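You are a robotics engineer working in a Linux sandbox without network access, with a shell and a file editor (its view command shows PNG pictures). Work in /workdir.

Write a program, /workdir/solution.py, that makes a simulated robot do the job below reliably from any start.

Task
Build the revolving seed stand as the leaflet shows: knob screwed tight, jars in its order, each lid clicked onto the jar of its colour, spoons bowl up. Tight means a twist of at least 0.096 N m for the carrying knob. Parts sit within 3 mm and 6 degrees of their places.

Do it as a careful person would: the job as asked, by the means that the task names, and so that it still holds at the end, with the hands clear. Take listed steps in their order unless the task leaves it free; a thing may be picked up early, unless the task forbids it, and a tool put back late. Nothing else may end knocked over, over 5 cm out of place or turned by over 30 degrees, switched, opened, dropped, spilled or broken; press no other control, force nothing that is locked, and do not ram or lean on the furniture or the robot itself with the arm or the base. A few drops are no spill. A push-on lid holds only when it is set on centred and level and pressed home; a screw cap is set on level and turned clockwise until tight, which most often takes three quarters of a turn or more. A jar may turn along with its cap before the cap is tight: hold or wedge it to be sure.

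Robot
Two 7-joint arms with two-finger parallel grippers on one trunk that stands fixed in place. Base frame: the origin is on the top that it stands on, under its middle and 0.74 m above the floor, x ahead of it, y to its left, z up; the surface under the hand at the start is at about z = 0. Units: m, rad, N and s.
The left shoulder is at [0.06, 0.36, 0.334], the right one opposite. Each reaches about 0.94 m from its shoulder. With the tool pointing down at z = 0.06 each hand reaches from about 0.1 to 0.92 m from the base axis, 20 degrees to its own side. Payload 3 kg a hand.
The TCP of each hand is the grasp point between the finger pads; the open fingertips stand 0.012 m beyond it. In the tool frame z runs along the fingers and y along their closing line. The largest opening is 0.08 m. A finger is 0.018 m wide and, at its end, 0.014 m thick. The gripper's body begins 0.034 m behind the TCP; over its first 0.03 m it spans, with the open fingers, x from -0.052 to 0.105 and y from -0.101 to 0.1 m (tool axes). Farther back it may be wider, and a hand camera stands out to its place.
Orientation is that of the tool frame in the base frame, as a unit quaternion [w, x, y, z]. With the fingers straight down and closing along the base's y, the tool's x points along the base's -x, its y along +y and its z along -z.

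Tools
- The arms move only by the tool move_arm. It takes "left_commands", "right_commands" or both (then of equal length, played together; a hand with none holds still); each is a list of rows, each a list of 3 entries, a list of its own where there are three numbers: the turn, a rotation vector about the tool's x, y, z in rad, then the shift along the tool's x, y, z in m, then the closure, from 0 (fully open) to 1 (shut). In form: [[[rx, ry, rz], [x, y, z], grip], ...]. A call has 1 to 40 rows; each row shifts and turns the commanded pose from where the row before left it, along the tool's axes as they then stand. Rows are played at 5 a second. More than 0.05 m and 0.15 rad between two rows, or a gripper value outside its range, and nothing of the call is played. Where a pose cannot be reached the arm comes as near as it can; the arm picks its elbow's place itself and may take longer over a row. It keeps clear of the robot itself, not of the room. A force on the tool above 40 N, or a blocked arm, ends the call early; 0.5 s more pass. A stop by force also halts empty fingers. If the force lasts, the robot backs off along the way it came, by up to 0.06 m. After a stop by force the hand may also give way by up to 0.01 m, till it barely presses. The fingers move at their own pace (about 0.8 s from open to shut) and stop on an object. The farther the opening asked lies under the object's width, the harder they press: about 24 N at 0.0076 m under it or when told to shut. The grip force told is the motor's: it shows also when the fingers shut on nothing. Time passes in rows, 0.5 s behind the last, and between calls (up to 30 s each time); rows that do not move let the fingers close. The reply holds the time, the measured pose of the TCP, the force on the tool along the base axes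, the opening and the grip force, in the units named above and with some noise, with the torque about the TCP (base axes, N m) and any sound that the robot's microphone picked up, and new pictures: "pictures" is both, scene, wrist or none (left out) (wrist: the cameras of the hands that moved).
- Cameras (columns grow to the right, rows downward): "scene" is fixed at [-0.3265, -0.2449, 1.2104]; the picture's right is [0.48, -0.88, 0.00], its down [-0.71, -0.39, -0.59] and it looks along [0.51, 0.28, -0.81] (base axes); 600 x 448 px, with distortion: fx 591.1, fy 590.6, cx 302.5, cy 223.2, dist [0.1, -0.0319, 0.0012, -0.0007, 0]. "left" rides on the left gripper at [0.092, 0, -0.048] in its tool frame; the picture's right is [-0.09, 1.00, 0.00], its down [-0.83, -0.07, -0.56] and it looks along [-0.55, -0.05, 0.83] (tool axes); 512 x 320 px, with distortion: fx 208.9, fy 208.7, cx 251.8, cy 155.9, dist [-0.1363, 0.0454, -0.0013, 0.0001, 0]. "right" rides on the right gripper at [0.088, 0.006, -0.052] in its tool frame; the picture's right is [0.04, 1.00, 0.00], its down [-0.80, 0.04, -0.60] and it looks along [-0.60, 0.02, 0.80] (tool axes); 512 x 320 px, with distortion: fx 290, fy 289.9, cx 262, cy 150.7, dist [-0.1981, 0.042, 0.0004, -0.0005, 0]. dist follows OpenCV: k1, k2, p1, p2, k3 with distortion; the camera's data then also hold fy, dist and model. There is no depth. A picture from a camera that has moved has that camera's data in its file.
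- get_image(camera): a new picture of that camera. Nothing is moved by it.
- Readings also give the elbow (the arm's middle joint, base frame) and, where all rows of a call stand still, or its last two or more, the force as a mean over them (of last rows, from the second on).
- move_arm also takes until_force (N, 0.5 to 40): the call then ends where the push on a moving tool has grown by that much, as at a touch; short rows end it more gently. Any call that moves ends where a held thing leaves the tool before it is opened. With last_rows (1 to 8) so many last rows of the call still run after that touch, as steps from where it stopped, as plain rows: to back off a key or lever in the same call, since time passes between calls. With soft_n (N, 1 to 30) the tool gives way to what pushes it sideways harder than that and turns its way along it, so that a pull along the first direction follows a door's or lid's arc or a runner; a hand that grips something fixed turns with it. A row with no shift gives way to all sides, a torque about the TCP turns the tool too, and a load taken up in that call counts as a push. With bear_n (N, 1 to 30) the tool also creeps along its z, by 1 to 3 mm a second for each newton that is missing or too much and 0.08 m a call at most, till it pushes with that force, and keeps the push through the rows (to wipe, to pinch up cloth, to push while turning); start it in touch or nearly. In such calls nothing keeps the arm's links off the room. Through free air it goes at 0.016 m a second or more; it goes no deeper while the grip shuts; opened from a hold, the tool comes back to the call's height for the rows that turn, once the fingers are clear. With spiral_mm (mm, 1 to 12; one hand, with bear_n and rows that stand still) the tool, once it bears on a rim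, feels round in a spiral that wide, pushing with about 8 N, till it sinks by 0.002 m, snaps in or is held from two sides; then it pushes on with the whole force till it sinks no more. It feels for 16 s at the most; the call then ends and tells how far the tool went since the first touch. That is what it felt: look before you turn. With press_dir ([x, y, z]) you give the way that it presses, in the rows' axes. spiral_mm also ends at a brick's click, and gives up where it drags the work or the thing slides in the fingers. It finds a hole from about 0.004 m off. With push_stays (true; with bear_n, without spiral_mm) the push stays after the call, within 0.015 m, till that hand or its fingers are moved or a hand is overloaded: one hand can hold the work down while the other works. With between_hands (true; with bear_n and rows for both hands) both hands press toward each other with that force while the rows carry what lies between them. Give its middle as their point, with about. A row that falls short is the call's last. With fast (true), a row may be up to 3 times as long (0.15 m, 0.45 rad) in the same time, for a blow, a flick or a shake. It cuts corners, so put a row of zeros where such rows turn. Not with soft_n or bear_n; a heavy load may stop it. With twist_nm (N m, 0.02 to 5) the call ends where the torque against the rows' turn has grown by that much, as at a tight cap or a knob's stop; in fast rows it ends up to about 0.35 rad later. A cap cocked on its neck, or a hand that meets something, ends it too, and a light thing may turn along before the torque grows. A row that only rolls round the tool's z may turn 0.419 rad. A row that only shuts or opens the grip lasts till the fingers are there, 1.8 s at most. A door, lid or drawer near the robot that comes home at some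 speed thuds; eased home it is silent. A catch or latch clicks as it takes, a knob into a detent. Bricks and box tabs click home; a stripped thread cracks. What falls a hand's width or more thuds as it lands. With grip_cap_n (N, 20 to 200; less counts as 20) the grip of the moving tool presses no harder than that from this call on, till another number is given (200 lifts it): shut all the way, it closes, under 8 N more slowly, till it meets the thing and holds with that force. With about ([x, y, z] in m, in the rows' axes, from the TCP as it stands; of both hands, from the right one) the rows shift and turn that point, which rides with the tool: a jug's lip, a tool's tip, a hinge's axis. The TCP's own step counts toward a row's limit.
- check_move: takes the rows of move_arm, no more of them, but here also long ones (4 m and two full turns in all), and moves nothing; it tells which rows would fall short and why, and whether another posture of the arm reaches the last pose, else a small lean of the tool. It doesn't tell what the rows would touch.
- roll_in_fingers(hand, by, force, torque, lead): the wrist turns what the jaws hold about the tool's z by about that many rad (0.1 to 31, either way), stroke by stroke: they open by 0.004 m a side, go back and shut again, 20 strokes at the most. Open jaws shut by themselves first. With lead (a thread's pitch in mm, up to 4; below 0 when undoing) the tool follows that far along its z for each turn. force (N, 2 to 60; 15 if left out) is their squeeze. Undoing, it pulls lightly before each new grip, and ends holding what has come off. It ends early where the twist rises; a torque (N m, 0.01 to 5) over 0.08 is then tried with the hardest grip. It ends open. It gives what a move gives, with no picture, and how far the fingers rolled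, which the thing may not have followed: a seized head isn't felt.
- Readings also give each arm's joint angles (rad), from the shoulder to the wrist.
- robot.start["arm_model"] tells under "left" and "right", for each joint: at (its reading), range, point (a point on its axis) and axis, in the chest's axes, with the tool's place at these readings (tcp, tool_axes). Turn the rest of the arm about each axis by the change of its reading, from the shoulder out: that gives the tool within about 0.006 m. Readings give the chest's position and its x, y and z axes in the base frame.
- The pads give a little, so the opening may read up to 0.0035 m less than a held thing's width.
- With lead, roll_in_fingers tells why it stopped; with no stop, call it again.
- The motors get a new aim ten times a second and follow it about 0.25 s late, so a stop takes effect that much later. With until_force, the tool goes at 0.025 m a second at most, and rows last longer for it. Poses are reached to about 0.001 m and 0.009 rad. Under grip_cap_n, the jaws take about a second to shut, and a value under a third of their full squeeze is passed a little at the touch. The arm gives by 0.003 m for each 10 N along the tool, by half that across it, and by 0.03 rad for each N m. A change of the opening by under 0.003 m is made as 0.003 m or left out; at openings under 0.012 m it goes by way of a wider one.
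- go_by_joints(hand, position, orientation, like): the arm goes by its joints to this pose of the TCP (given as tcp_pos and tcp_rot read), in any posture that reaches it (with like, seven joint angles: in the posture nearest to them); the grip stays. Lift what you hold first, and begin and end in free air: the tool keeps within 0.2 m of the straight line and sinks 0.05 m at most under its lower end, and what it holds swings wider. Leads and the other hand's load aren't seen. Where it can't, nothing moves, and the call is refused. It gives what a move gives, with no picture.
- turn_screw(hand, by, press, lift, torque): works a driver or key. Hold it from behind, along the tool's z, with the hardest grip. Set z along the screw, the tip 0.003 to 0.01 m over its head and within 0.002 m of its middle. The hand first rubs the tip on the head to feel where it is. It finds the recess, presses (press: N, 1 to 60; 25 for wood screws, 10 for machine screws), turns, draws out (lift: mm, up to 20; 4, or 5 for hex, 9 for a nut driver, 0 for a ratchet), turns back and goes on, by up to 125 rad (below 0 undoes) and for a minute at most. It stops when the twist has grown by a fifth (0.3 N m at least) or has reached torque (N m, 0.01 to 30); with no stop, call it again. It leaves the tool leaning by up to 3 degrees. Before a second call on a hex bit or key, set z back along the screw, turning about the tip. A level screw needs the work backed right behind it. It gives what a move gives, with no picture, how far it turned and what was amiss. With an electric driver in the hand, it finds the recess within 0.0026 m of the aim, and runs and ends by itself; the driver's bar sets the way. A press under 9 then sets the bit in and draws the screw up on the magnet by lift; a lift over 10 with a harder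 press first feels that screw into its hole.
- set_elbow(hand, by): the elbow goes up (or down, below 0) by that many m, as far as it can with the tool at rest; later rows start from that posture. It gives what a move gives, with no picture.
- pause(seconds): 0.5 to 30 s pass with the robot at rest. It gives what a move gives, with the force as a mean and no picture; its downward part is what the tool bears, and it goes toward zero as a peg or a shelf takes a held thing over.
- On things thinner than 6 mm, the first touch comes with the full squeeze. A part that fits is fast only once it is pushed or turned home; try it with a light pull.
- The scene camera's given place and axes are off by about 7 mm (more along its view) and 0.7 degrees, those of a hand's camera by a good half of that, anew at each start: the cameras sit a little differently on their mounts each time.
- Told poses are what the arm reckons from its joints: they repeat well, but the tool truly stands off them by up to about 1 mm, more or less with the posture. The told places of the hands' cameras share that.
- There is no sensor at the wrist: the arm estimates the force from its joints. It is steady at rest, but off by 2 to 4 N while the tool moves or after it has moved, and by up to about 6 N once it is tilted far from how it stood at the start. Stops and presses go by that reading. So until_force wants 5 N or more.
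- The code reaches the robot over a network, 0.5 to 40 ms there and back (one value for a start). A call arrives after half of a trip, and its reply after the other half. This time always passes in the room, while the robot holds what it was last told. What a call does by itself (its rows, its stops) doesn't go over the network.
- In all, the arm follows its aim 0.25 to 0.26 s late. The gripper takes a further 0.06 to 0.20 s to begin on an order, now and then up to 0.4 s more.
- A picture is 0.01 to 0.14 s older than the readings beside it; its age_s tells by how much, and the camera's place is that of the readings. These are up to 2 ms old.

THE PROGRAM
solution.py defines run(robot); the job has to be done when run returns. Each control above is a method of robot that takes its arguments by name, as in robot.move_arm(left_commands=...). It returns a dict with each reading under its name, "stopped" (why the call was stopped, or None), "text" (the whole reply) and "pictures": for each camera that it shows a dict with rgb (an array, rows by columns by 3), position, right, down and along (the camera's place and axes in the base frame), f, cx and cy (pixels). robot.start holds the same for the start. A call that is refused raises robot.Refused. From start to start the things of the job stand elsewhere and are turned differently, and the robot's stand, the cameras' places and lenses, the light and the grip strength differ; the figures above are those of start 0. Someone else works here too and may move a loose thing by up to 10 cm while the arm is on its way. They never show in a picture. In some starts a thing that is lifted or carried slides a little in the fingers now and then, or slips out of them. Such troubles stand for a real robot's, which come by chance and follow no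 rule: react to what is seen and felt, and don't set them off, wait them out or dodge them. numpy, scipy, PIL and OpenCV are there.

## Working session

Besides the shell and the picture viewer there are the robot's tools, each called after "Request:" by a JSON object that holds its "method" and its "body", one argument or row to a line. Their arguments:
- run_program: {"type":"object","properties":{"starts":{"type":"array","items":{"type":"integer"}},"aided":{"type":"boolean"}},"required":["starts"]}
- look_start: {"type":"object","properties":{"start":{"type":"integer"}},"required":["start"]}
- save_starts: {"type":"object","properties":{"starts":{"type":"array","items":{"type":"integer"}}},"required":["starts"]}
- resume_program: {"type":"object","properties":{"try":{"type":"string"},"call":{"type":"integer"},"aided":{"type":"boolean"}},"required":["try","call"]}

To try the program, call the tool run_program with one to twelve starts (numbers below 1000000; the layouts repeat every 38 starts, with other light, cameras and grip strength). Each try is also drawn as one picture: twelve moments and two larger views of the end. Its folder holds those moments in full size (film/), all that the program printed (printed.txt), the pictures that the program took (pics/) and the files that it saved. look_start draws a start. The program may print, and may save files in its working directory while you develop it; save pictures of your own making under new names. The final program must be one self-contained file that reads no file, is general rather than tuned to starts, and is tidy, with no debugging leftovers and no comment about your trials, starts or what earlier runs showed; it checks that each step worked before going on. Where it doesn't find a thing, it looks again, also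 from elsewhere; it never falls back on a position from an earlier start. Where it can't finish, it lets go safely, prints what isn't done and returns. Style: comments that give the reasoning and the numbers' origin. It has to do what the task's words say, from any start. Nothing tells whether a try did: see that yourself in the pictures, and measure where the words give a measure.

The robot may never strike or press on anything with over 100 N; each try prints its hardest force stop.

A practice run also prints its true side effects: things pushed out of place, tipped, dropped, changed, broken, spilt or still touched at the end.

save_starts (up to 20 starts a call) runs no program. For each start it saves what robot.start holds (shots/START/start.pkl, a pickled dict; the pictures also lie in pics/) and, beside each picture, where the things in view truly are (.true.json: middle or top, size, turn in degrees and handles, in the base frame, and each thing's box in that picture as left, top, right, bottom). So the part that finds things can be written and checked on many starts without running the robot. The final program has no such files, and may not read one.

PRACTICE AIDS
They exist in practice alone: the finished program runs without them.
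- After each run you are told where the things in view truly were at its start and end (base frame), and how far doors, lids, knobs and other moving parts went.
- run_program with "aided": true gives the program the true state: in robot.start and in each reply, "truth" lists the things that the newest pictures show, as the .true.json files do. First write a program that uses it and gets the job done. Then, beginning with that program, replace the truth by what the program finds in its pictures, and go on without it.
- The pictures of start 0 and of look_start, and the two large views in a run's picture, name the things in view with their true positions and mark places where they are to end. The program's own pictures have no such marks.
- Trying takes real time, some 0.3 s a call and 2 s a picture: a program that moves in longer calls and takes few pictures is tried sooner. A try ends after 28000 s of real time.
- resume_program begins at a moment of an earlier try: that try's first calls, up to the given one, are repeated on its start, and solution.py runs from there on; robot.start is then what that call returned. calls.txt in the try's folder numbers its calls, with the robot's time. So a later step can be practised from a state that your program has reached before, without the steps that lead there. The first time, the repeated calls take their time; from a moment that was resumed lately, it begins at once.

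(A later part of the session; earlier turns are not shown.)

```bash
cd /workdir && cat dev/p2_room.py
```

```text
class Room:
    """What stands where."""

    def __init__(self):
        self.shoulders = []
        self.foot, self.bearing, self.dish, self.sleeve, self.plate, self.knob = self.column = [
            Thing("foot", FOOT), Thing("bearing", BEARING), Thing("dish", DISH),
            Thing("sleeve", SLEEVE), Thing("plate", PLATE), Thing("knob", KNOB, axes=turn([0, np.pi / 2, 0]))]
        self.jars = [Thing(name + " jar", JARS[name]) for name in COLOURS]
        self.lids = [Thing(name + " lid", LIDS[name]) for name in COLOURS]
        self.spoons = [Thing(f"spoon {number}", SPOON) for number in (1, 2, 3)]
        self.parts = self.column + self.jars + self.lids + self.spoons  # in the leaflet's order
        self.leaflet, self.wall = Thing("leaflet", LEAFLET), Thing("wall", WALL)
        self.block = Thing("spoon block", BLOCK)
        self.spread = np.zeros(len(AROUND))  # how far out parts have lain, in each direction
        self.built = []
        self.clockwise = None  # whether green, pink and yellow follow each other so, from above

    @property
    def next_part(self):
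        return next((part for part in self.parts if part not in self.built), None)

    def solids(self, skip=()):
        return [part for part in self.parts if part.place is not None and part not in skip]

    @property
    def screens(self):
        """All that may hide an outline."""
        return self.solids() + [self.block] * (self.block.place is not None)

    def gap(self, points, skip=(), wary=True, allowance=0):
        """The distance from each point to the nearest thing, the table apart.

        Wary: more than a hand's reach beyond where the parts lie, other people's things may stand.
        The allowance is added for the robot's own parts, which it also keeps clear of by itself.
        """
        x, y, z = np.moveaxis(points, -1, 0)

        def outside(*excesses):
            return np.sqrt(sum(np.maximum(excess, 0) ** 2 for excess in excesses))

        # The camera mast's foot, bracket and post, and the arms' bases.
        gaps = [outside(np.hypot(x, y) - 50, z - 70), outside(abs(x + 20) - 90, abs(y) - 25, abs(z - 95) - 25),
                outside(np.hypot(x + 0.23 * (z - 100), y) - 18)]
        gaps += [outside(np.hypot(x - x.clip(shoulder[0] - back, shoulder[0]), y - shoulder[1]) - radius, z - top)
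                 for shoulder in self.shoulders for radius, top, back in ((86, 60, 75), (76, 150, 75), (76, 400, 0))]
        gaps = [np.min(gaps, axis=0) + allowance]
        if wary:
            gaps.append(outside(125 - (points @ AROUND.T - self.spread).max(-1), z - 125))
        if self.wall.place is not None:
            gaps.append(outside(-self.wall.local(points)[..., 0]))
        if self.leaflet.place is not None:
            ahead, left, _ = np.moveaxis(self.leaflet.local(points), -1, 0)
            gaps.append(outside(0.5 * (z - 44) - 0.866 * ahead - 5, abs(left - 125) - 218, z - 270))
        if self.block.place is not None:
            along, across, _ = np.moveaxis(abs(self.block.local(points)), -1, 0)
            gaps += [outside(along - 77, across - 27, z - 7), outside(along - 72, across - 15, z - 32)]
        for thing in self.solids(skip):
            ahead, left, up = np.moveaxis(thing.local(points), -1, 0)
            under = 0 if thing.upright else -up  # the hand comes from above, so never under a thing
            out = np.hypot(ahead, left)
            gaps += [outside(inner - out, out - outer, up - top, under) for inner, outer, top in thing.shape.bulk]
        return np.min(gaps, axis=0)

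    # -- the stand ----------------------------------------------------------------------------

    def spoke(self, part):
        """The direction from the spindle to the place of a jar, lid or spoon."""
        slot = (self.parts.index(part) - len(self.column)) % 3
        return self.plate.yaw + (-1 if self.clockwise else 1) * THIRDS[slot] + np.pi * (part in self.spoons)

    def seat(self, part):
        """Where a part's origin is to end."""
        if part in self.column:
            place = self.foot.along(SPINDLE_TOP)
        elif part in self.lids:
            place = self.jars[self.lids.index(part)].along(58)
        else:
            ring = HOLE_RING if part in self.jars else SOCKET_RING
            place = self.plate.place + ring * heading(self.spoke(part))
        return at_height(place, part.handling.home)

    def is_started(self, part):
        """Whether it is on the spindle, in its hole or on its jar, if perhaps not all the way."""
        return (part is self.next_part and part.place is not None and apart(part.place, self.seat(part)) < 6
                and 10 < part.place[2] < part.handling.entry - 1.5)

    def is_home(self, part):
        """The task allows 3 mm; pictures from above tell a height to about 1 mm."""
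        return (part.place[2] < part.handling.home + 3.5 and part.tilt < np.radians(7)
                and (part in self.column or apart(part.middle, self.seat(part)) < 3.5))

    def see_on_seat(self, part, views):
        """Seek a part anywhere between its seat's mouth and home; True if it is there."""
        handling = part.handling
        trial = replace(part, place=self.seat(part), axes=turn(part.yaw * UP))
        heights = np.outer(np.arange(-2, handling.entry - handling.home + 2, 1.5), UP)
        others = [thing for thing in self.screens if thing is not part]
        search([trial], views, level_grid((0, 0), 4.5, 1.5)[:, :, None] + heights,
               either_way(part.shape.period / 2, 0.07), others)
        fit([[trial]], views, ON_ITS_WAY, others)
        # Round steel parts are much alike, and so are a hole's rim and a jar's band, but for their colour.
        if (search([trial], views, others=others) < SEEN + 0.1 * (part in self.column)
                or trial.place[2] < handling.home - 4
                or part in self.jars + self.lids and colour_match(trial, views) < 0.1):
            return False
        part.become(trial)
        return True

    def see_stand(self, views, reach=12):
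        """Bring the stand up to date as a whole, then its plate and jars, which have play."""
        stand = [part for part in self.parts if part in self.built or self.is_started(part)]
        for part in stand[1:len(self.column)]:
            part.place = at_height(self.seat(part), part.place[2])
        search(stand, views, level_grid((0, 0), reach, 2), others=self.screens)
        if self.plate in stand:
            search(stand, views, turns=either_way(THIRDS[1] / 2, 0.035), others=self.screens)
            # After a third of a turn the outline is the same; the jars' colours tell which third it is.
            third = max(map(turn, np.outer(THIRDS, UP)), key=lambda rotation: sum(
                colour_match(replace(part).move(0, rotation, self.foot.place), views)
                for part in stand if part in self.jars + self.lids) + 0.05 * np.trace(rotation))
            for part in stand:
                part.move(0, third, self.foot.place)
        fit([stand], views, ON_STAND, self.screens)
        if self.plate in stand:
            fit([[self.plate]], views, IN_SEAT, self.screens, reaches=(2, 1.5))
        jars = [[jar] + [lid] * (lid in self.built) for jar, lid in zip(self.jars, self.lids) if jar in self.built]
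        if jars:
            fit(jars, views, IN_SEAT, self.screens, reaches=(3, 2, 1.5))
        for spoon in set(self.spoons) & set(self.built):
            spoon.place, spoon.axes = self.seat(spoon), turn(spoon.yaw * UP)
        return search(stand, views, others=self.screens)

    # -- finding ------------------------------------------------------------------------------

    def find_stand(self, views):
        """The stand, where it was or else within reach of a push; and whether the next part is on it."""
        part, before = self.next_part, [replace(thing) for thing in self.built]
        if part is not None and (part.held_at is None or not self.see_on_seat(part, views)):
            part.place = None
        if self.see_stand(views) < SEEN + 0.1 and self.see_stand(views, reach=110) < SEEN:
            for thing, was in zip(self.built, before):
                thing.become(was)
            if self.built != [self.foot]:
                raise Setback("the stand wasn't found")
            self.built.clear()

    def find_leaflet(self, views):
        """The leaflet, by its three lids side by side; their order; and the wall behind it."""
        chart = np.prod([blurred(colour_map(views, colour, 44), 16) for colour in PRINTED], axis=0)
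        tries = [replace(self.leaflet, place=place) for place in peaks(chart, 3, 50)]
        scores = [search([leaflet], views, level_grid((0, 0), 24, 4), either_way(0.9, 0.02)) for leaflet in tries]
        if max(scores, default=0) < SEEN:
            raise Setback("the leaflet wasn't found")
        self.leaflet = leaflet = tries[np.argmax(scores)]
        fit([[leaflet]], views, ON_TABLE)
        # The lids are drawn 21.5 mm from the middle; each colour's direction is its weighted mean.
        ring = leaflet.place + (21.5 * AROUND[:, :2] @ SHEET + 44 * UP) @ leaflet.axes.T
        green, pink, yellow = (
            unit(sum(sample(view.likeness(colour, 0.5), view.project(ring))[:, 0] for view in views) @ AROUND)
            for colour in PRINTED)
        self.clockwise = np.cross(pink - green, yellow - green)[2] < 0
        # The leaflet's prop ends 170 mm behind it. Without a clear edge, the wall is taken to be there.
        self.wall.become(replace(leaflet, place=leaflet.place + leaflet.axes @ [170, 125, 0]))
        wall, away = replace(self.wall), leaflet.axes[:, 0]
        if search([wall], views, np.outer(np.arange(-20, 200, 3), away), either_way(0.35, 0.007)) > 0.2:
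            self.wall = wall

    def on_the_table(self, thing, views, zone, tilt, lift, along):
        """Poses in which a thing may rest in this way: by colour, then by outline at the likeliest places."""
        shape, lying = thing.shape, 0 < tilt < np.pi
        z, radius = lift + along * np.cos(tilt), shape.patch[1]
        chart = colour_map(views, shape.colour, z, shape.leeway)
        if lying or shape in (KNOB, SPOON):
            chart = blobs(chart, radius)
        else:
            chart = blurred(chart, radius / 2) * ring_map(views, z, radius)
        level = z if shape is SPOON else 0  # at which nothing else can be where it is
        skip = [thing, *self.built[1:]] if level < 20 else [thing]  # the stand's dish overhangs its foot
        chart *= zone & (self.gap(TABLE + level * UP, skip, wary=False) > 0.4 * radius)
        turns = either_way(np.pi / 2 if lying else shape.period / 2, min(8 / max(radius, along * lying), 0.3))
        for place, yaw in itertools.product(peaks(chart, 4, radius + 10, 0.02), (0, np.pi)[:1 + lying]):
            if near := [view for view in views if view.shows(place + z * UP)]:
                axes = turn(yaw * UP) @ turn([0, tilt, 0])
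                trial = replace(thing, place=at_height(place - along * axes[:, 2], lift), axes=axes)
                search([trial], near, level_grid((0, 0), 12, 2), turns, pivot=place)
                fit([[trial]], near, freedom_of(trial), reaches=(3, 2))
                if self.gap(at_height(trial.along(along), level), skip, wary=False) > 0:
                    yield trial

    def on_other_things(self, thing, views, zone):
        """Poses in which a thing may lie propped, within 150 mm of where it fell."""
        shape, heights = thing.shape, np.arange(5, 130, 10)
        if shape is SPOON:  # brass is much like the yellow of a lid and of its seeds
            brassy = {*self.spoons, self.jars[2], self.lids[2]} & set(self.solids([thing]))
            views = [view.without(brassy) for view in views]
        zone = zone & (np.linalg.norm((TABLE - thing.held_at)[..., :2], axis=2) < 150)
        charts = np.zeros((len(heights), *zone.shape))
        for chart, z in zip(charts, heights):
            gap = self.gap(TABLE[zone] + z * UP, [thing], wary=False)
            colour = blobs(colour_map(views, shape.colour, z, shape.leeway), shape.patch[1])
            chart[zone] = colour[zone] * (gap > 0) * (gap < max(shape.patch) + 10)
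        centres = [at_height(place, heights[charts[:, (TABLE == place).all(2)].argmax()])
                   for place in peaks(charts.max(0), 3, shape.patch[1] + 10, 0.02)]
        for centre in centres + [at_height(thing.held_at, 40)] * (shape.colour is STEEL):  # steel has little colour
            near = [view for view in views if view.shows(centre)]
            for trial in slanted_fits(thing, near, centre) if len(near) > 1 else ():
                if thing in self.lids and not faces_right(trial, near):
                    trial.move(0, turn(np.pi * trial.axes[:, 1]), trial.middle)
                touches = self.gap(trial.surface, [thing], wary=False).min() < 3 + 0.35 * shape.radius
                if trial.propped and touches and trial.surface[:, 2].min() > -5:
                    yield trial

    def sightings(self, thing, views, trials):
        """Those trial poses that the pictures bear out, with scores. A propped one has more freedom, so counts less."""
        for trial in trials:
            agreement = search([trial], views, others=[other for other in self.screens if other is not thing])
            match = colour_match(trial, views) if thing not in self.lids or faces_right(trial, views) else 0
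            if agreement > SEEN and match > 0.1:
                yield agreement * np.sqrt(match) * (0.85 if trial.propped else 1), trial

    def find(self, thing, views, zone=True):
        """Seek a loose thing in a zone of the table; on its other faces too, if it has tumbled or doesn't show."""
        found = []
        for rest in thing.rests:
            found += self.sightings(thing, views, self.on_the_table(thing, views, zone, *rest))
            if found and not thing.tumbled:
                break
            thing.tumbled = True
        if thing.tumbled and thing.held_at is not None:
            found += self.sightings(thing, views, self.on_other_things(thing, views, zone))
        thing.place = None
        if found:
            thing.become(max(found, key=lambda sighting: sighting[0])[1])

    def find_all(self, views, arms=()):
        """Find every loose part. The plain ones come first: they rule out places for the others,
        and with arms they serve to set those arms' cameras right for the fine ones."""
        def find_each(things):
            for thing in things:
                if thing.place is None:
                    self.find(thing, views)

        for part in self.parts:
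            if part not in self.built and not self.is_started(part):
                part.place = None
        find_each([*self.lids, *self.jars, self.foot])
        if arms:
            fit([[thing] for thing in self.solids(self.built[1:]) + [self.leaflet]], views, ON_TABLE, self.screens,
                arms, reaches=(8, 6, 4, 3, 2))
        find_each([self.plate, self.dish, *self.spoons])
        standing = [spoon.place for spoon in self.solids(self.built) if spoon in self.spoons and spoon.upright]
        if len(standing) == 3:
            a, b = max(itertools.combinations(standing, 2), key=lambda pair: apart(*pair))
            self.block.place = at_height((a + b) / 2, 0)
            self.block.axes = turn(np.arctan2(*(b - a)[1::-1]) * UP)
        find_each([self.knob, self.sleeve, self.bearing])
        self.spread = np.max([self.spread] + [AROUND @ part.middle for part in self.solids()], axis=0)
```

```bash
cd /workdir && cat dev/p4_plan.py
```

```text
# ---------------------------------------------------------------------------------------------
# Choosing grips and places
# ---------------------------------------------------------------------------------------------

ANY_YAW = np.arange(24) * np.pi / 12
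SWING = 0.28  # a tight ring is worked down by turning it this far to either side
STROKE = 2.1  # the knob is turned so far with each grip
WIDE, NARROW = 18, 9  # how far the fingers open beyond a part's width: on the table, and on the stand
SHIFTS = np.multiply.outer([35, 60, 90], AROUND[::3]).reshape(-1, 3)  # by which a thing may be moved aside


@dataclass
class Way:
    """How a part is taken, and where it is let go."""
    cost: float
    part: Thing
    arm: Arm
    pick: np.ndarray
    width: float
    upright: float  # the hand's lean at which the part is upright
    spare: float = NARROW
    drop: np.ndarray = None
    to_seat: bool = False
    blind: bool = False  # the stand can't be seen with the part in hand
    twisted: bool = False  # the arm has to leave its usual posture to take it

    def carried(self, pose):
        """The part as it will be with the hand at a pose."""
        rotation = tool_axes(pose) @ tool_axes(self.pick).T
        return replace(self.part).move(pose[:3] - self.pick[:3], rotation, self.pick[:3])

    def as_it_is(self):
        """The height and lean at which to let go so that the part comes to lie as it does now."""
        z, lean = self.pick[2] - self.part.surface[:, 2].min(), self.pick[4]
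        return max(z, lowest_tcp(lean)), lean

    def righting(self):
        """The height and lean at which to let go so that the part comes to stand; None if there is none.

        Near the table the hand can't lean far, so a low part is let go aslant, well within the
        angle at which it would tip over. One that is upside down gets onto its edge first.
        """
        shape, options = self.part.shape, []
        for lean in np.arange(-1.2, 1.2, 0.02):
            then = self.carried(np.array([0, 0, 0, 0, lean]))
            depth = -min(then.surface[:, 2].min(), then.place[2])
            fall = max(lowest_tcp(lean) - depth, 0)
            slant, limit = ((then.tilt, 0.6 * np.arctan(2 * shape.profile[0, 1] / shape.height))
                            if self.part.lying else (abs(then.tilt - np.pi / 2), 0.1))
            if fall < 12 and slant < limit:
                options.append((fall + 40 * slant, depth + fall, lean))
        return min(options)[1:] if options else None


def cheapest(ways):
    return sorted((way for way in ways if np.isfinite(way.cost)), key=lambda way: way.cost)


def best_pose(arm, poses, costs, ask):
    """The cheapest pose and its cost; with ask, the cheapest that the robot's own check allows too.

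    A closer look shifts a pose by a few mm, so one at the very edge of the arm's reach costs extra.
    """
    best = np.inf, poses[0]
    for cost, pose in ((costs[index], poses[index]) for index in np.argsort(costs)[:6]):
        if cost < best[0] and (not ask or arm.reaches(pose, margin=10)):
            return cost, pose
        if cost + 10 < best[0] and arm.reaches(pose):
            cost += 10 if arm.reaches(pose, margin=3) else 30
            best = (cost, pose) if cost < best[0] else best
    return best


@contextmanager
def supposed(thing, **changes):
    """Plan as if a thing were otherwise."""
    real = vars(thing).copy()
    vars(thing).update(changes)
    try:
        yield
    finally:
        vars(thing).update(real)


def grip_height(part, lean):
    """The TCP over the underside of a part that isn't on its side."""
    return max(part.handling.grip, part.handling.floor + lowest_tcp(lean))


def kinds_of_grip(part):
    """(place of the TCP, yaws, lean, width between the pads, lean at which the part would be upright)."""
    handling, spoon = part.handling, part.shape is SPOON
    floor = part.surface[:, 2].min() * (part.propped and not spoon)
    if not part.lying:
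        for lean in Handling.leans + (0.82, 0.91, 0.98) * (handling.pinch > 0):
            if part.upright:
                yield part.along(grip_height(part, lean)), ANY_YAW, lean, handling.width, lean
            else:
                yield at_height(part.place, floor + grip_height(part, lean)), ANY_YAW, lean, handling.width, np.inf
        return
    # With the pads across it, leaning the hand the other way stands it up.
    for lean, side in itertools.product((0.91, 0.79, 0.6, 0.36, 0, -0.45), (0, 1)):
        yaw, upright = part.yaw + side * np.pi, lean + (2 * side - 1) * part.tilt
        grips = []
        if -0.5 < upright < 0.75:
            grips += [(grip_height(part, upright), yaw, handling.width, upright)]
        elif handling.pinch:
            grips += [(handling.pinch, yaw, handling.width, upright)]
        # These serve only to shift it: a spoon by whatever end sticks out, anything else end to end.
        if spoon:
            grips += [(along, yaw, width, np.inf) for along, width in ((12, 6), (38, 6), (88, 17))]
        elif abs(part.tilt - np.pi / 2) < SLANT:
            grips += [(part.shape.height / 2, yaw + np.pi / 2, part.shape.height, np.inf)]
        lowest = floor + lowest_tcp(lean) - 1.5 * spoon  # a spoon on the table needs the tips right down on it
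        for along, yaw, width, upright in grips:
            yield np.maximum(part.along(along), [-np.inf, -np.inf, lowest]), [yaw], lean, width, upright


class Planner:
    def __init__(self, room, arms):
        self.room, self.arms = room, arms

    def lookout(self, place, arms):
        """An arm and a pose from which to look down, at a place or else higher up."""
        for higher in (0, 70, 140):
            options = []
            for arm, lean in itertools.product(arms, (0, 0.5)):
                poses = arm.poses(raised(place, higher), ANY_YAW, lean)
                cost, pose = best_pose(arm, poses, arm.rate(poses, 80), ask=True)
                options.append((cost + 3 * lean + 2 * (not arm.calibrated), arm, pose))
            cost, arm, pose = min(options, key=lambda option: option[0])
            if np.isfinite(cost):
                return arm, pose
        raise NoWay("no hand can get a close look")

    def grips(self, part, skip=()):
        """The best way to take a part for each arm and kind of grip.

        Where there is none, the fingers open less, the yaws between are tried, and a propped part is taken higher.
        """
        found = []
        for spare, between, higher in ((WIDE, 0, 1.5), (NARROW, 0, 3), (NARROW, 1 / 3, 4), (NARROW, -1 / 3, 5)):
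            for arm, (place, yaws, lean, width, upright) in itertools.product(self.arms, kinds_of_grip(part)):
                poses = arm.poses(raised(place, higher * part.propped), np.add(yaws, between * ANY_YAW[1]), lean)
                if lean > STEEP and not part.lying:  # the pads' lowest corners are then 5 mm beyond the TCP
                    poses[:, :3] += 5 * heading(poses[:, 3])
                costs = arm.rate(poses, width + spare, [part, *skip]) + 0.5 * (not arm.calibrated)
                if part.shape is SPOON and part.upright:  # its bowl goes between the fingers best flat to them
                    costs += 8 * np.cos(poses[:, 3] - part.yaw) ** 2
                cost, pose = best_pose(arm, poses, costs + 3 * np.isinf(upright), ask=not skip)
                if np.isfinite(cost):
                    found.append(Way(cost, part, arm, pose, width, upright, spare))
                    yield found[-1]
            if found:
                break

    def seating(self, arm, part, lean, origin=None, skip=()):
        """The cost and the best pose that holds a part in its seat; origin is the part's in the tool frame."""
        room, ask, yaws, swing = self.room, not skip, ANY_YAW, (0,)
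        if part in room.column:
            skip = [*room.column, *skip]
            swing = np.linspace(0, -STROKE, 7) if part is room.knob else (-SWING, 0, SWING)
        else:
            skip = [part, room.plate, *room.jars, *skip]
            if lean in part.handling.leans:  # the fingers have room only if they close across the spoke
                yaws = room.spoke(part) + np.add.outer([0, np.pi], [0, -0.15, 0.15]).ravel()
        poses = arm.poses(room.seat(part), yaws, lean)
        poses[:, :3] += grip_height(part, lean) * UP if origin is None else -tool_axes(poses) @ origin
        return best_pose(arm, poses, arm.rate(poses, part.handling.width + NARROW, skip, swing), ask)

    def to_seat(self, part):
        """The ways to take a part straight to its seat, the best first. An upright hand is preferred."""
        found = []
        for way in self.grips(part) if part.shape is SPOON or part.upright and not part.propped else ():
            if way.upright in part.handling.leans or part.shape is SPOON and abs(way.upright) < 1.25:
                origin = (part.place - way.pick[:3]) @ tool_axes(way.pick)
                cost, drop = self.seating(way.arm, part, way.upright, origin)
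                found.append(replace(way, cost=way.cost + cost + 5 * abs(way.upright), drop=drop, to_seat=True))
        return cheapest(found)

    @staticmethod
    def to_spot(grips, spot, stand_up):
        found = []
        for way in grips:
            if release := way.righting() if stand_up else way.as_it_is():
                z, lean = release
                drops = way.arm.poses(at_height(spot, z), ANY_YAW, lean)
                extra = 10 * way.carried(drops[0]).tilt if stand_up else 2 * abs(lean)
                found += [replace(way, cost=way.cost + cost + extra, drop=drop)
                          for drop, cost in zip(drops, way.arm.rate(drops, way.width + WIDE, [way.part]))]
        return cheapest(found)

    def free_spots(self, part):
        """Bare places on the table between the arms: roomy ones first, and of those the nearer."""
        room, radius = self.room, max((part.handling.pinch + 10) * part.lying, part.shape.radius)
        gap = room.gap(TABLE + 3 * UP, [part]) - radius
        reach = np.array([np.linalg.norm((TABLE - shoulder)[..., :2], axis=2) for shoulder in room.shoulders])
        way = np.linalg.norm(TABLE - part.place, axis=2)
        usable = (gap > 12) & (TABLE[..., 0] > 180) & (abs(TABLE[..., 1]) < 400) & (reach.min(0) > 320) & (way > 25)
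        if part is not room.foot:
            gap = np.minimum(gap, np.linalg.norm(TABLE - room.foot.place, axis=2) - 125 - radius)
        chart = usable * (gap > 0) * (300 + gap.clip(0, 80) - 0.08 * way - 0.3 * (reach.max(0) - 600).clip(0)
                                      - 0.6 * (300 - TABLE[..., 0]).clip(0))
        return list(peaks(chart, 14, 40))

    def site_is_good(self):
        """Whether the whole stand can be built where the foot is, however the plate ends up turned."""
        room, loose = self.room, self.room.parts[1:]

        def served(part):
            return any(np.isfinite(self.seating(arm, part, part.handling.leans[0], skip=loose)[0])
                       for arm in self.arms)

        good = room.gap(room.foot.place + 30 * UP, room.parts) > 85 and all(map(served, room.column[1:]))
        for yaw in ANY_YAW[::2]:
            with supposed(room.plate, place=room.foot.place, axes=turn(yaw * UP)):
                good = good and served(room.spoons[0])
        in_block = [spoon for spoon in room.spoons if spoon.upright and spoon not in room.built]
        return good and not any(map(self.is_in_the_way, in_block))

    def can_go_on(self, part, next_up):
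        if part is self.room.foot:
            return self.site_is_good()
        if not part.upright and part.shape is not SPOON:
            return any(self.to_spot(self.grips(part), part.middle, stand_up=True))
        return any(self.to_seat(part) if next_up else self.grips(part))

    def relays(self, part, next_up=False):
        """The ways to put a part on a free spot from which it can go on: upright, or else better turned."""
        grips = [] if part.shape is SPOON and part.upright else list(self.grips(part))
        stand_ups = (False,) if part.upright or part.shape is SPOON else (True, False)
        for stand_up, spot in itertools.product(stand_ups, self.free_spots(part) if grips else ()):
            for way in self.to_spot(grips, spot, stand_up)[:8 if part.lying and not stand_up else 2]:
                then = way.carried(way.drop).come_to_rest()
                with supposed(part, place=then.place, axes=then.axes):
                    good = self.can_go_on(part, next_up)
                if good and way.arm.reaches(way.drop):
                    yield way

    def twisted_grips(self, part):
        """The grips for which the hand has room, and which the arm reaches in some other posture than its usual one."""
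        found = []
        for arm, (place, yaws, lean, width, upright) in itertools.product(self.arms, kinds_of_grip(part)):
            for pose in arm.poses(raised(place, 1.5 * part.propped), yaws, lean):
                gap = arm.gaps(np.linspace(pose, at_height(pose, 200), 6), width + NARROW, [part]).min()
                cost = 12 / min(gap, 30) + abs(lean) if gap > 2.5 else np.inf
                found.append(Way(cost, part, arm, pose, width, upright, twisted=True))
        return (way for way in cheapest(found)[:60] if way.arm.reaches_somehow(way.pick))

    def to_any_spot(self, grip):
        """The way on from such a grip to a free spot, with as little turning of the wrist as may be; or None."""
        arm = grip.arm
        ways = [way for spot in self.free_spots(grip.part) for way in self.to_spot([grip], spot, False)]
        ways.sort(key=lambda way: abs(arm.polar(way.drop) - arm.polar(way.pick))[3])
        return next((way for way in ways[:12] if arm.reaches(way.drop)), None)

    def along_shifts(self, points, skip):
        """For each of the SHIFTS: whether points get there without brushing anything, and the room they gain."""
        gaps = self.room.gap(np.multiply.outer(np.linspace(0, 1, 10), SHIFTS)[:, :, None] + points, skip)
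        return gaps.min((0, 2)) >= min(gaps[0].min(), 4), (gaps[-1].clip(0, 90) - gaps[0].clip(0, 90)).mean(-1)

    def drags(self, part):
        """The ways to draw a small part into the open, pressed under the shut fingertips."""
        shape, spots = part.shape, []
        free, gains = self.along_shifts(part.surface, [part])
        if shape is SPOON:
            spots = [part.along(z) + 3 * UP for z in (8, 50, 90) if part.along(z)[2] < 12]
        elif part.lying and not part.propped:  # across its axis it would roll out from under them
            spots = [part.along(part.handling.pinch) + shape.radius * UP]
            free &= abs(unit(SHIFTS) @ part.axes[:, 2]) > 0.97
        elif shape.height < 16 and not part.propped:
            spots = at_height(part.place, shape.height) + 0.6 * shape.radius * AROUND[::8]
        off_centre = part.middle - TABLE.mean((0, 1))
        gains += 0.3 * (np.linalg.norm(off_centre) - np.linalg.norm(off_centre + SHIFTS, axis=1))
        found = []
        for arm, lean, spot in itertools.product(self.arms, Handling.leans + (0.91, 1.05), spots):
            poses = arm.poses(spot, ANY_YAW, lean)
            poses[:, :3] -= tool_axes(poses) @ [-9 * np.sign(lean), 0, 12]  # the tips' lowest edge
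            found += [Way(cost, part, arm, pose, 0, np.inf) for pose, cost in zip(poses, arm.rate(poses, 0, [part]))]
        for way in cheapest(found)[:30]:
            ends = way.pick + np.c_[SHIFTS, 0 * SHIFTS[:, :2]]
            costs = sum(way.arm.rate(way.pick + share * (ends - way.pick), 0, [part]) for share in (0.3, 0.65, 1))
            costs = np.where(free & (gains > 2), costs - gains, np.inf)
            if np.isfinite(costs.min()) and way.arm.route(hover(way.pick), [way.pick, ends[costs.argmin()]]):
                yield replace(way, drop=ends[costs.argmin()])

    def stand_aside(self, part):
        """The ways to carry the stand, by its knob or else its spindle, away from a part that has fallen against it."""
        room, site = self.room, self.room.foot.place
        if not room.built or part.propped or apart(part.middle, site) > 190:
            return
        handle, z = room.foot, max([66] + [ring.along(ring.shape.height)[2] + 13.5 for ring in room.built[1:]])
        if room.knob in room.built:
            handle, z = room.knob, room.knob.place[2] + room.knob.handling.grip
        free, _ = self.along_shifts(site + np.r_[62 * AROUND + 3 * UP, 75 * AROUND + 26 * UP], room.built)
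        gains = np.linalg.norm((part.middle - site - SHIFTS)[:, :2], axis=1) - apart(part.middle, site)
        for shift in SHIFTS[[index for index in np.argsort(-gains) if free[index] and gains[index] > 20]]:
            with supposed(room.foot, place=site + shift):
                good = self.site_is_good()
            for arm in self.arms if good else ():
                poses = arm.poses(at_height(site, z), ANY_YAW, 0)
                costs = sum(arm.rate(poses + np.r_[share * shift, 0, 0], 48, room.built) for share in (0, 0.5, 1))
                cost, pose = best_pose(arm, poses, costs, ask=True)
                if np.isfinite(cost) and arm.reaches(drop := pose + np.r_[shift, 0, 0]):
                    yield Way(cost, handle, arm, pose, handle.handling.width, 0, drop=drop)

    def is_in_the_way(self, part):
        """Whether the finished stand would stand on a part, or leave no room to take it."""
        room = self.room
        distance = np.inf if part.place is None else apart(part.middle, room.foot.place)
        with supposed(room.foot, shape=FINISHED):
            return distance < 105 or distance < 260 and not any(self.grips(part, room.parts[1:]))

    def in_seat(self, part):
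        """The ways to take hold of a part again that has stopped short of home."""
        found = []
        for arm, lean in itertools.product(self.arms, part.handling.leans):
            cost, drop = self.seating(arm, part, lean)
            pick = np.r_[part.along(grip_height(part, lean)), drop[3:]]
            found.append(Way(cost + 5 * abs(lean), part, arm, pick, part.handling.width, lean, NARROW, drop, True))
        return cheapest(found)

    def ways(self, part, next_up=True):
        """Straight to its seat if that can be done; else by a free spot; else room is made for the hand."""
        def own_ways():
            return itertools.chain(self.to_seat(part) if next_up else (), self.relays(part, next_up))

        yield from own_ways()
        neighbours = self.room.solids([part, *self.room.spoons, *self.room.built])
        for other in sorted(neighbours, key=lambda other: apart(other.place, part.place))[:4]:
            with supposed(other, place=None):
                helps = any(own_ways())
            if helps:
                yield from self.relays(other)
        if not (part.shape is SPOON and part.upright):
            yield from self.twisted_grips(part)
        yield from self.drags(part)
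        yield from self.stand_aside(part)
```

```bash
cd /workdir && cat dev/p3_arm.py
```

```text
# ---------------------------------------------------------------------------------------------
# The arms
# ---------------------------------------------------------------------------------------------

STEEP = 0.8  # a hand that leans more than this can reach in under and between the robot's own parts


def hover(pose):
    """Where the fingertips wait over a grip, clear of the part."""
    return raised(pose, 35 if pose[4] > STEEP else 60)


def backed_off(pose):
    """A steeply leaning hand drawn back, along its fingers, out of such a nook."""
    return pose - np.r_[90 * tool_axes(pose)[:, 2], 0, 0] * (pose[4] > STEEP)


def hand_balls(opening):
    """The hand as balls (x, y, z, radius) in the tool frame, from the gripper's data sheet."""
    half = opening / 2
    # Fingers: 18 wide, 14 thick at the pads and flaring out to 27 above them.
    balls = [(x, side * (half + y), z, 0) for side in (-1, 1) for x in (-9, 0, 9)
             for y, z in ((0, 12), (14, 12), (14, -4), (21, -13), (27, -22))]
    # Palm, from 34 behind the TCP; the box on its -x side; the camera on its +x side.
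    balls += [(x, y, -42, 8) for x in (-13, 0, 13) for y in np.linspace(-96, 96, 15)]
    balls += [(0, y, -68, 26) for y in np.linspace(-80, 80, 7)]
    balls += [(x, y, -50, 5) for x in (-35, -49) for y in (-13, 0, 13)]
    balls += [(x, y, z, 14) for x, z in ((84, -64), (102, -58)) for y in (-14, 14)]
    # The column up to the wrist.
    balls += [(0, 0, z, 52) for z in (-105, -150, -200, -240)] + [(70, 0, -95, 25)]
    return np.array(balls, float)


def lowest_tcp(lean):
    """How low the TCP may come over the table: the fingertips 1.5 mm clear of it, the rest 3 mm."""
    balls = hand_balls(0)
    margins = np.where(balls[:, 3] > 0, balls[:, 3] + 3, 1.5)
    return (margins - balls[:, :3] @ tool_axes([0, 0, 0, 0, lean])[2]).max()


class Kinematics:
    """The arm's joints from robot.start["arm_model"], to rank poses before check_move is asked."""

    FREE = [0, 1, 3, 4, 5, 6]  # joint 3 stays at 0, the elbow-up posture that the arm prefers

    def __init__(self, model, chest):
        self.rest = np.array(model["at"])
        self.low, self.high = np.array(model["range"]).T
        self.points = (np.array(model["point"]) + chest) * 1000
        self.axes = unit(np.array(model["axis"]))
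        self.tcp = (np.array(model["tcp"]) + chest) * 1000
        self.tool = np.array(model["tool_axes"]).T
        self.shoulder = self.points[0]

    def bearing(self, places):
        reach = np.asarray(places)[..., :2] - self.shoulder[:2]
        return np.arctan2(reach[..., 1], reach[..., 0])

    def forward(self, joints):
        rotation, shift, points, axes = np.eye(3)[None], np.zeros((len(joints), 3)), [], []
        for point, axis, change in zip(self.points, self.axes, (joints - self.rest).T):
            points.append(rotation @ point + shift)
            rotation = rotation @ turn(np.outer(change, axis))
            axes.append(rotation @ axis)
            shift = points[-1] - rotation @ point
        return (rotation @ self.tcp + shift, rotation @ self.tool,
                np.stack(points, 1), np.stack(axes, 1))

    def solve(self, poses):
        """Joint angles, their least distance to a limit (-1: out of reach) and the joints' places."""
        poses = np.atleast_2d(poses)
        goal, bearing = tool_axes(poses), self.bearing(poses)
        # Newton steps from a half-bent arm that already faces the goal and has its wrist rolled.
        joints = np.tile([0.0, 0.1, 0.0, 2.2, 0.0, 0.9, 0.0], (len(poses), 1))
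        joints[:, 0] = bearing * self.axes[0, 2]
        joints[:, 6] = (bearing - poses[:, 3]) * self.axes[0, 2]
        for _ in range(12):
            tcp, tool, points, axes = self.forward(joints)
            twist = Rotation.from_matrix(goal @ tool.transpose(0, 2, 1)).as_rotvec()
            error = np.c_[(poses[:, :3] - tcp) / 300, twist]
            rows = np.dstack([np.cross(axes, tcp[:, None] - points) / 300, axes])[:, self.FREE]
            step = np.linalg.solve(rows @ rows.transpose(0, 2, 1) + 0.002 * np.eye(6),
                                   rows @ error[..., None])[..., 0]
            joints[:, self.FREE] += step / np.maximum(1, 2 * abs(step).max(1, keepdims=True))
        slack = np.minimum(joints - self.low, self.high - joints).min(1)
        return joints, np.where(np.linalg.norm(error, axis=1) < 0.003, slack, -1), points


class Arm:
    """One arm. It keeps the commanded pose, since the rows of move_arm are steps from that."""

    def __init__(self, robot, side, room):
        self.robot, self.side, self.room = robot, side, room
        self.kin = Kinematics(robot.start["arm_model"][side], robot.start["chest position"])
        room.shoulders.append(self.kin.shoulder)
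        self.outward = np.sign(self.kin.shoulder[1])
        self.mount = np.zeros(6)  # correction of the camera's told place and axes
        self.table = -5.0  # the table's height as this arm reckons it, until it is felt
        self.calibrated = False
        self.twisted = False  # whether it is in a posture that Kinematics doesn't cover
        self.heard = ""
        self.load = self.in_hand = None  # the Thing in the fingers, and its pose in the tool frame
        self.load_width = 0
        self.read(robot.start)
        self.aim, self.aim_axes, self.opening = self.tcp, self.axes, self.width

    def read(self, reply):
        self.text = reply["text"]
        self.heard += " ".join(line for line in self.text.splitlines() if "heard" in line)
        self.tcp = np.array(reply[self.side + "_tcp_pos"]) * 1000 - self.table * UP
        self.axes = Rotation.from_quat(np.roll(reply[self.side + "_tcp_rot"], -1)).as_matrix()
        self.joints = np.array(reply[self.side + "_joint angles"])
        self.width = reply[self.side + "_gripper_width"] * 1000
        self.push = reply[self.side + "_contact_force"][2]
        self.twist = reply[self.side + "_ft_torque"][2]
        if self.load is not None:
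            self.load.become(replace(self.in_hand).move(self.tcp, self.axes, 0))
            self.load.held_at = self.tcp

    def hold(self, thing):
        self.load, self.in_hand = thing, replace(thing).move(-self.tcp, self.axes.T, self.tcp)
        self.load_width = self.width

    def view(self):
        return View(self, self.robot.get_image(camera=self.side)["pictures"][self.side])

    def trust_reading(self, share):
        """Draw the reckoned command toward the reading."""
        self.aim = self.aim + share * (self.tcp - self.aim)
        self.aim_axes = self.aim_axes @ turn(share * turn_between(self.aim_axes, self.axes))

    @property
    def pose(self):
        """The commanded pose; its yaw is unwound by the wrist's roll, which spans over a half turn."""
        rough = self.kin.bearing(self.aim) - self.joints[6] * self.kin.axes[0, 2]
        closing, along = self.aim_axes[:, 1], self.aim_axes[:, 2]
        yaw = rough + wrap(np.arctan2(-closing[0], closing[1]) - rough)
        return np.r_[self.aim, yaw, np.arctan2(-along @ heading(yaw), -along[2])]

    @property
    def downward(self):
        return (-UP @ self.aim_axes).tolist()

    def polar(self, pose):
        """(radius, bearing, z, yaw against the bearing, lean) about the shoulder."""
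        bearing = self.kin.bearing(pose)
        return np.array([apart(pose, self.kin.shoulder), bearing, pose[2], pose[3] - bearing, pose[4]])

    def from_polar(self, radius, bearing, z, yaw, lean):
        return np.r_[(self.kin.shoulder + radius * heading(bearing))[:2], z, yaw + bearing, lean]

    def poses(self, place, yaws, lean):
        """Poses at one place, their yaws unwound toward the middle of the wrist's roll."""
        middle = self.kin.bearing(place) - (self.kin.low[6] + self.kin.high[6]) / 2 * self.kin.axes[0, 2]
        return np.array([np.r_[place, middle + wrap(yaw - middle), lean] for yaw in yaws])

    # -- moves --------------------------------------------------------------------------------

    def steps(self, poses):
        """The turn and shift from each pose to the next, in the tool's axes."""
        place, axes = self.aim, self.aim_axes
        for pose, next_axes in zip(poses, tool_axes(poses)):
            yield turn_between(axes, next_axes), (pose[:3] - place) @ axes
            place, axes = pose[:3], next_axes

    def rows(self, steps):
        closure = float(np.clip(1 - self.opening / 80, 0, 1))
        return {self.side + "_commands": [[rotation.tolist(), (shift / 1000).tolist(), closure]
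                                          for rotation, shift in steps]}

    def send(self, rows, pushing=False, **options):
        """One call of move_arm. True if a touch or twist that was asked for ended it."""
        reply = self.robot.move_arm(**rows, **options)
        self.read(reply)
        why = reply["stopped"] or ("out of reach" if "out of reach" in self.text else "")
        if "row's line" in why or "bear_n" in options:
            self.aim = at_height(self.aim, self.tcp[2])
        if "row's line" not in why:
            # Each stop puts the reckoning off by a millimetre or so; free moves make up for that.
            self.trust_reading(1 if why or "spiral_mm" in options else 0 if pushing else 0.3)
        if self.load is not None and self.width < self.load_width - 3.5:
            lost, self.load = self.load, None
            lost.place, lost.tumbled = None, True
            raise Setback(f"the {lost.name} slipped out of the fingers")
        # A spiral always tells why it ended; even a slow touch can jolt the reading past the force limit.
        expected = ("asked" in why or "spiral_mm" in options
                    or "its limit" in why and (pushing or "until_force" in options))
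        if why and not expected:
            raise Setback(f"the {self.side} arm {why.split(';')[0]}")
        return bool(why)

    def play(self, poses, **options):
        """Move through poses, one a row."""
        for part in np.array_split(np.array(poses), -(-len(poses) // 40)):
            rows = self.rows(self.steps(part))
            self.aim, self.aim_axes = part[-1, :3], tool_axes(part[-1])
            if self.send(rows, **options):
                return True
        return False

    def line(self, goal, step=15.0, **options):
        """Straight move, at most `step` mm and 0.14 rad a row (a row may turn 0.15)."""
        start = self.pose
        count = max(np.linalg.norm(goal[:3] - start[:3]) / step, np.hypot(*(goal - start)[3:]) / 0.13)
        return self.play(np.linspace(start, goal, int(count) + 2)[1:], **options)

    def rest(self, count=1, **options):
        return self.send(self.rows([(0 * UP, 0 * UP)] * count), pushing=True, **options)

    def grip(self, opening, **options):
        self.opening = opening
        self.rest(**options)

    def settle(self, target, point=0 * UP):
        """Bring a point of the tool frame right to a target. The joints stick, so that the tool
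        stops up to 1.5 mm off its aim; the aim is moved on by most of what is missing."""
        for _ in range(4):
            miss = target - self.tcp - self.axes @ point
            if np.linalg.norm(miss * [1, 1, 0.5]) < 0.6:
                break
            self.line(self.pose + np.r_[0.7 * miss, 0, 0], 5)

    def sink(self, by, force, step=5.0):
        """Straight down; True if a touch ended it."""
        return self.line(raised(self.pose, -by), step, until_force=force)

    # -- planning -----------------------------------------------------------------------------

    def sweep(self, corners, step):
        """Poses along corners given in polar form: arcs about the shoulder keep the elbow's bend."""
        poses = []
        for a, b in zip(corners, corners[1:]):
            radius, bearing, z, yaw, lean = b - a
            length = np.linalg.norm([radius, bearing * max(a[0], b[0]), z * (2 if z < 0 else 1)])
            count = max(length, np.hypot(yaw + bearing, lean) * max(step / 0.13, 110)) / step
            poses += [self.from_polar(*p) for p in np.linspace(a, b, int(np.ceil(count)) + 1)[1:]]
        return np.array(poses or [self.from_polar(*corners[-1])])

    def gaps(self, poses, opening, skip, more=()):
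        """For each pose, the gap to the room from the hand and from more balls (centres for each pose, radius)."""
        hand = hand_balls(opening)
        centres = poses[:, None, :3] + hand[:, :3] @ tool_axes(poses).transpose(0, 2, 1)
        radii = np.concatenate([hand[:, 3], *(np.full(places.shape[1], radius) for places, radius in more)])
        centres = np.concatenate([centres, *(places for places, _ in more)], 1)
        over_table = np.where(radii > 0, centres[..., 2], np.inf)  # only the fingers come close to it
        return (np.minimum(self.room.gap(centres, skip, allowance=0.4 * radii), over_table) - radii).min(1)

    def clearance(self, poses, opening, skip=(), load=()):
        """For each pose: the slack of the joints, and the gap from hand, wrist and load to the room."""
        poses = np.atleast_2d(poses)
        load = poses[:, None, :3] + np.reshape(load, (-1, 3)), 0
        if self.twisted:  # the arm is then left to the robot's own check
            return np.ones(len(poses)), self.gaps(poses, opening, skip, [load])
        _, slack, joints = self.kin.solve(poses)
        # The wrist and the lower forearm are about 130 mm thick with their housings.
        forearm = np.stack([joints[:, 4] + share * (joints[:, 3] - joints[:, 4]) for share in (0, 0.2, 0.4)], 1), 70
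        return slack, self.gaps(poses, opening, skip, [forearm, load])

    def rate(self, poses, opening, skip=(), swing=(0,)):
        """What it costs to come down to each pose and swing there; infinite where that can't be done."""
        checked = [poses + [0, 0, 0, yaw, 0] for yaw in swing] + [[backed_off(hover(pose)) for pose in poses]]
        slack, gap = np.reshape(self.clearance(np.concatenate(checked), opening, skip), (2, len(checked), -1)).min(1)
        stretch = (np.linalg.norm(poses[:, :2] - self.kin.shoulder[:2], axis=1) - 450) / 250
        cost = 0.15 / slack.clip(0.01) + 12 / gap.clip(1, 30) + stretch ** 2 + 0.1 * abs(poses[:, 3] - self.pose[3])
        return np.where((slack > 0.04) & (gap > 2.5), cost, np.inf)

    def load_points(self):
        """The underside of what is carried, from the TCP, as a disc that covers any turn of it."""
        if self.load is None:
            return ()
        reach = self.load.surface - self.tcp
        radius = np.linalg.norm(reach[:, :2], axis=1).max()
        depth = max(-reach[:, 2].min(), np.linalg.norm(self.in_hand.place))
        return np.concatenate([share * radius * AROUND[::2] - depth * UP for share in (0.3, 0.65, 1)])

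    def kept_low(self, start, a, b, end):
        """A straight crossing that rises only where it has to: a load that slips then has less far to fall."""
        corners, path = [start], np.linspace(a, b, 40)
        for z in np.arange(start[2], a[2] - 20, 45):
            low = [at_height(corner, z) for corner in path]
            slack, gap = self.clearance([self.from_polar(*corner) for corner in low], 0, [self.load], self.load_points())
            count = np.cumprod((slack > 0.03) & (gap > 14)).sum() - 3
            if count > 0:
                corners, path = corners + [low[0], low[count]], path[count:]
        return [*corners, path[0], b, end]

    def clear_routes(self, first, last):
        """Corners of the ways that rise, cross over clear of the room and come down; the lowest first."""
        start, end = self.polar(first), self.polar(last)
        skip, load, lowest = [self.load], self.load_points(), max(start[2], end[2])
        for z in [lowest] + [z for z in (110, 140, 175, 215, 260, 320, 380) if z > lowest + 10]:
            a, b = at_height(start, z), at_height(end, z)
            ends = self.clearance([self.from_polar(*a), self.from_polar(*b)], self.opening, skip, load)
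            # Straight on; or with all turning done in the roomy middle of the arm's reach, to which the hand
            # may have to go on an arc inside the mast, or before it rises all the way.
            middle = np.r_[450, np.clip((a[1] + b[1]) / 2, -0.7, 0.7), z]
            via = [np.r_[middle, a[3], a[4] / 2], np.r_[middle, b[3], b[4] / 2]]
            arc_a, arc_b = (np.r_[pose[0], middle[1], pose[2:]] for pose in (a, b))
            low_a, low_b = (at_height(pose, np.clip(175, pose[2], z)) for pose in (start, end))
            detours = [a, *via, b], [a, arc_a, *via, arc_b, b], [low_a, *via, low_b]
            if self.twisted:  # it can't turn the hand as freely, but it can come nearer to its shoulder
                detours = ([a, a + [out, 0, 0, 0, 0], arc_a + [out, 0, 0, 0, 0], b] for out in (-50, 80))
            for corners in ([a, b], *detours):
                slack, gap = self.clearance(self.sweep(corners, 15), self.opening, skip, load)
                if slack.min() >= 0 and gap.min() >= np.clip(ends[1].min() - 2, 2, 15):
                    if self.load is not None and len(corners) == 2:
                        yield self.kept_low(start, a, b, end)
                    yield [start, *corners, end]

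    def route(self, goal, then=()):
        """The lowest clear way to a pose that the robot's own check allows, with the poses `then`; or None."""
        here, ends = self.pose, [(self.pose, goal)]
        if max(here[4], goal[4]) > STEEP:
            ends.append((backed_off(here), backed_off(goal)))
        for first, last in ends:
            for crossing in itertools.islice(self.clear_routes(first, last), None if self.twisted else 4):
                corners = [self.polar(here), *crossing, self.polar(goal)]
                poses = self.sweep(corners, 45)
                poses = poses[::-(len(poses) // 32 + 1)][::-1]
                verdict = self.robot.check_move(**self.rows(self.steps([*poses, *then])))["text"]
                short = re.search(r"fall short: row (\d+)", verdict)
                if not short:
                    return corners
                if then and ("no clear posture" in verdict or int(short[1]) > len(poses)):
                    return None
        return None

    def reaches(self, pose, margin=0):
        """Whether the robot's own check lets the hand come down to a pose, and to those a margin beside it."""
        beside = [pose + np.r_[margin * way, 0, 0] for way in heading(THIRDS)]
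        return self.route(hover(pose), [*map(hover, beside), *beside, pose]) is not None

    def reaches_somehow(self, pose):
        """Whether any posture at all gives a pose."""
        verdict = self.robot.check_move(**self.rows(self.steps([pose])))["text"]
        return "fall short" not in verdict or "another posture" in verdict

    def travel(self, goal, margin=0):
        """Go to a pose, provided that the hand has more than this margin round it there."""
        roomy = self.gaps(goal[None], self.opening or self.width, [self.load])[0] > margin
        corners = roomy and self.route(goal)
        if not corners:
            raise NoWay(f"the {self.side} arm finds no clear way")
        poses = [self.pose, *self.sweep(corners, 45 if self.load is None else 30)]
        # A stop takes effect 0.25 s late. Sinking 9 mm a row, the hand meets an unseen thing with under 100 N.
        self.play(np.concatenate([np.linspace(a, b, 2 + int(max(a[2] - b[2], 0) / 9) * (b[2] < 220))[1:]
                                  for a, b in zip(poses, poses[1:])]))

    def by_joints(self, pose, **posture):
        """True if the arm got there."""
        quaternion = np.roll(Rotation.from_matrix(tool_axes(pose)).as_quat(), 1).tolist()
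        position = ((pose[:3] + self.table * UP) / 1000).tolist()
        with suppress(self.robot.Refused):
            self.read(self.robot.go_by_joints(hand=self.side, position=position, orientation=quaternion, **posture))
            self.trust_reading(1)
        return np.linalg.norm(pose[:3] - self.tcp) < 10

    def twist_over(self, pose):
        """Come over a pose in whatever posture gets there; True if the hand can then go straight down to it."""
        self.park()
        self.twisted = self.by_joints(at_height(pose, 200))
        return self.twisted and self.reaches(pose)

    def untwist(self):
        """Back into the usual posture, by the joints; that works only from and to some places."""
        for z in (max(self.aim[2], 200), 260, 140, 320):
            with suppress(Setback):
                self.line(at_height(self.pose, z))
            for radius, bearing in ((280, 0.8), (450, 0), (350, -0.7)):
                goal = self.from_polar(radius, bearing * self.outward, 380, 0, 0)
                if self.by_joints(goal, like=self.kin.solve(goal)[0][0].tolist()):
                    self.twisted = False
                    return
        raise Setback(f"the {self.side} arm can't get back into its usual posture")

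    def park(self):
        """High and swung out to its own side, where it leaves the table to the other arm."""
        goal = self.from_polar(280, 0.8 * self.outward, 380, 0, 0)
        if np.linalg.norm(goal[:3] - self.aim) > 5 and not self.twisted:
            with suppress(NoWay):
                self.travel(goal)
        # Long runs of rows wind the arm up, too.
        if self.twisted or abs(self.joints - self.kin.solve(goal)[0][0]).max() > 0.8 or apart(goal, self.aim) > 20:
            self.untwist()
            self.travel(goal)
```

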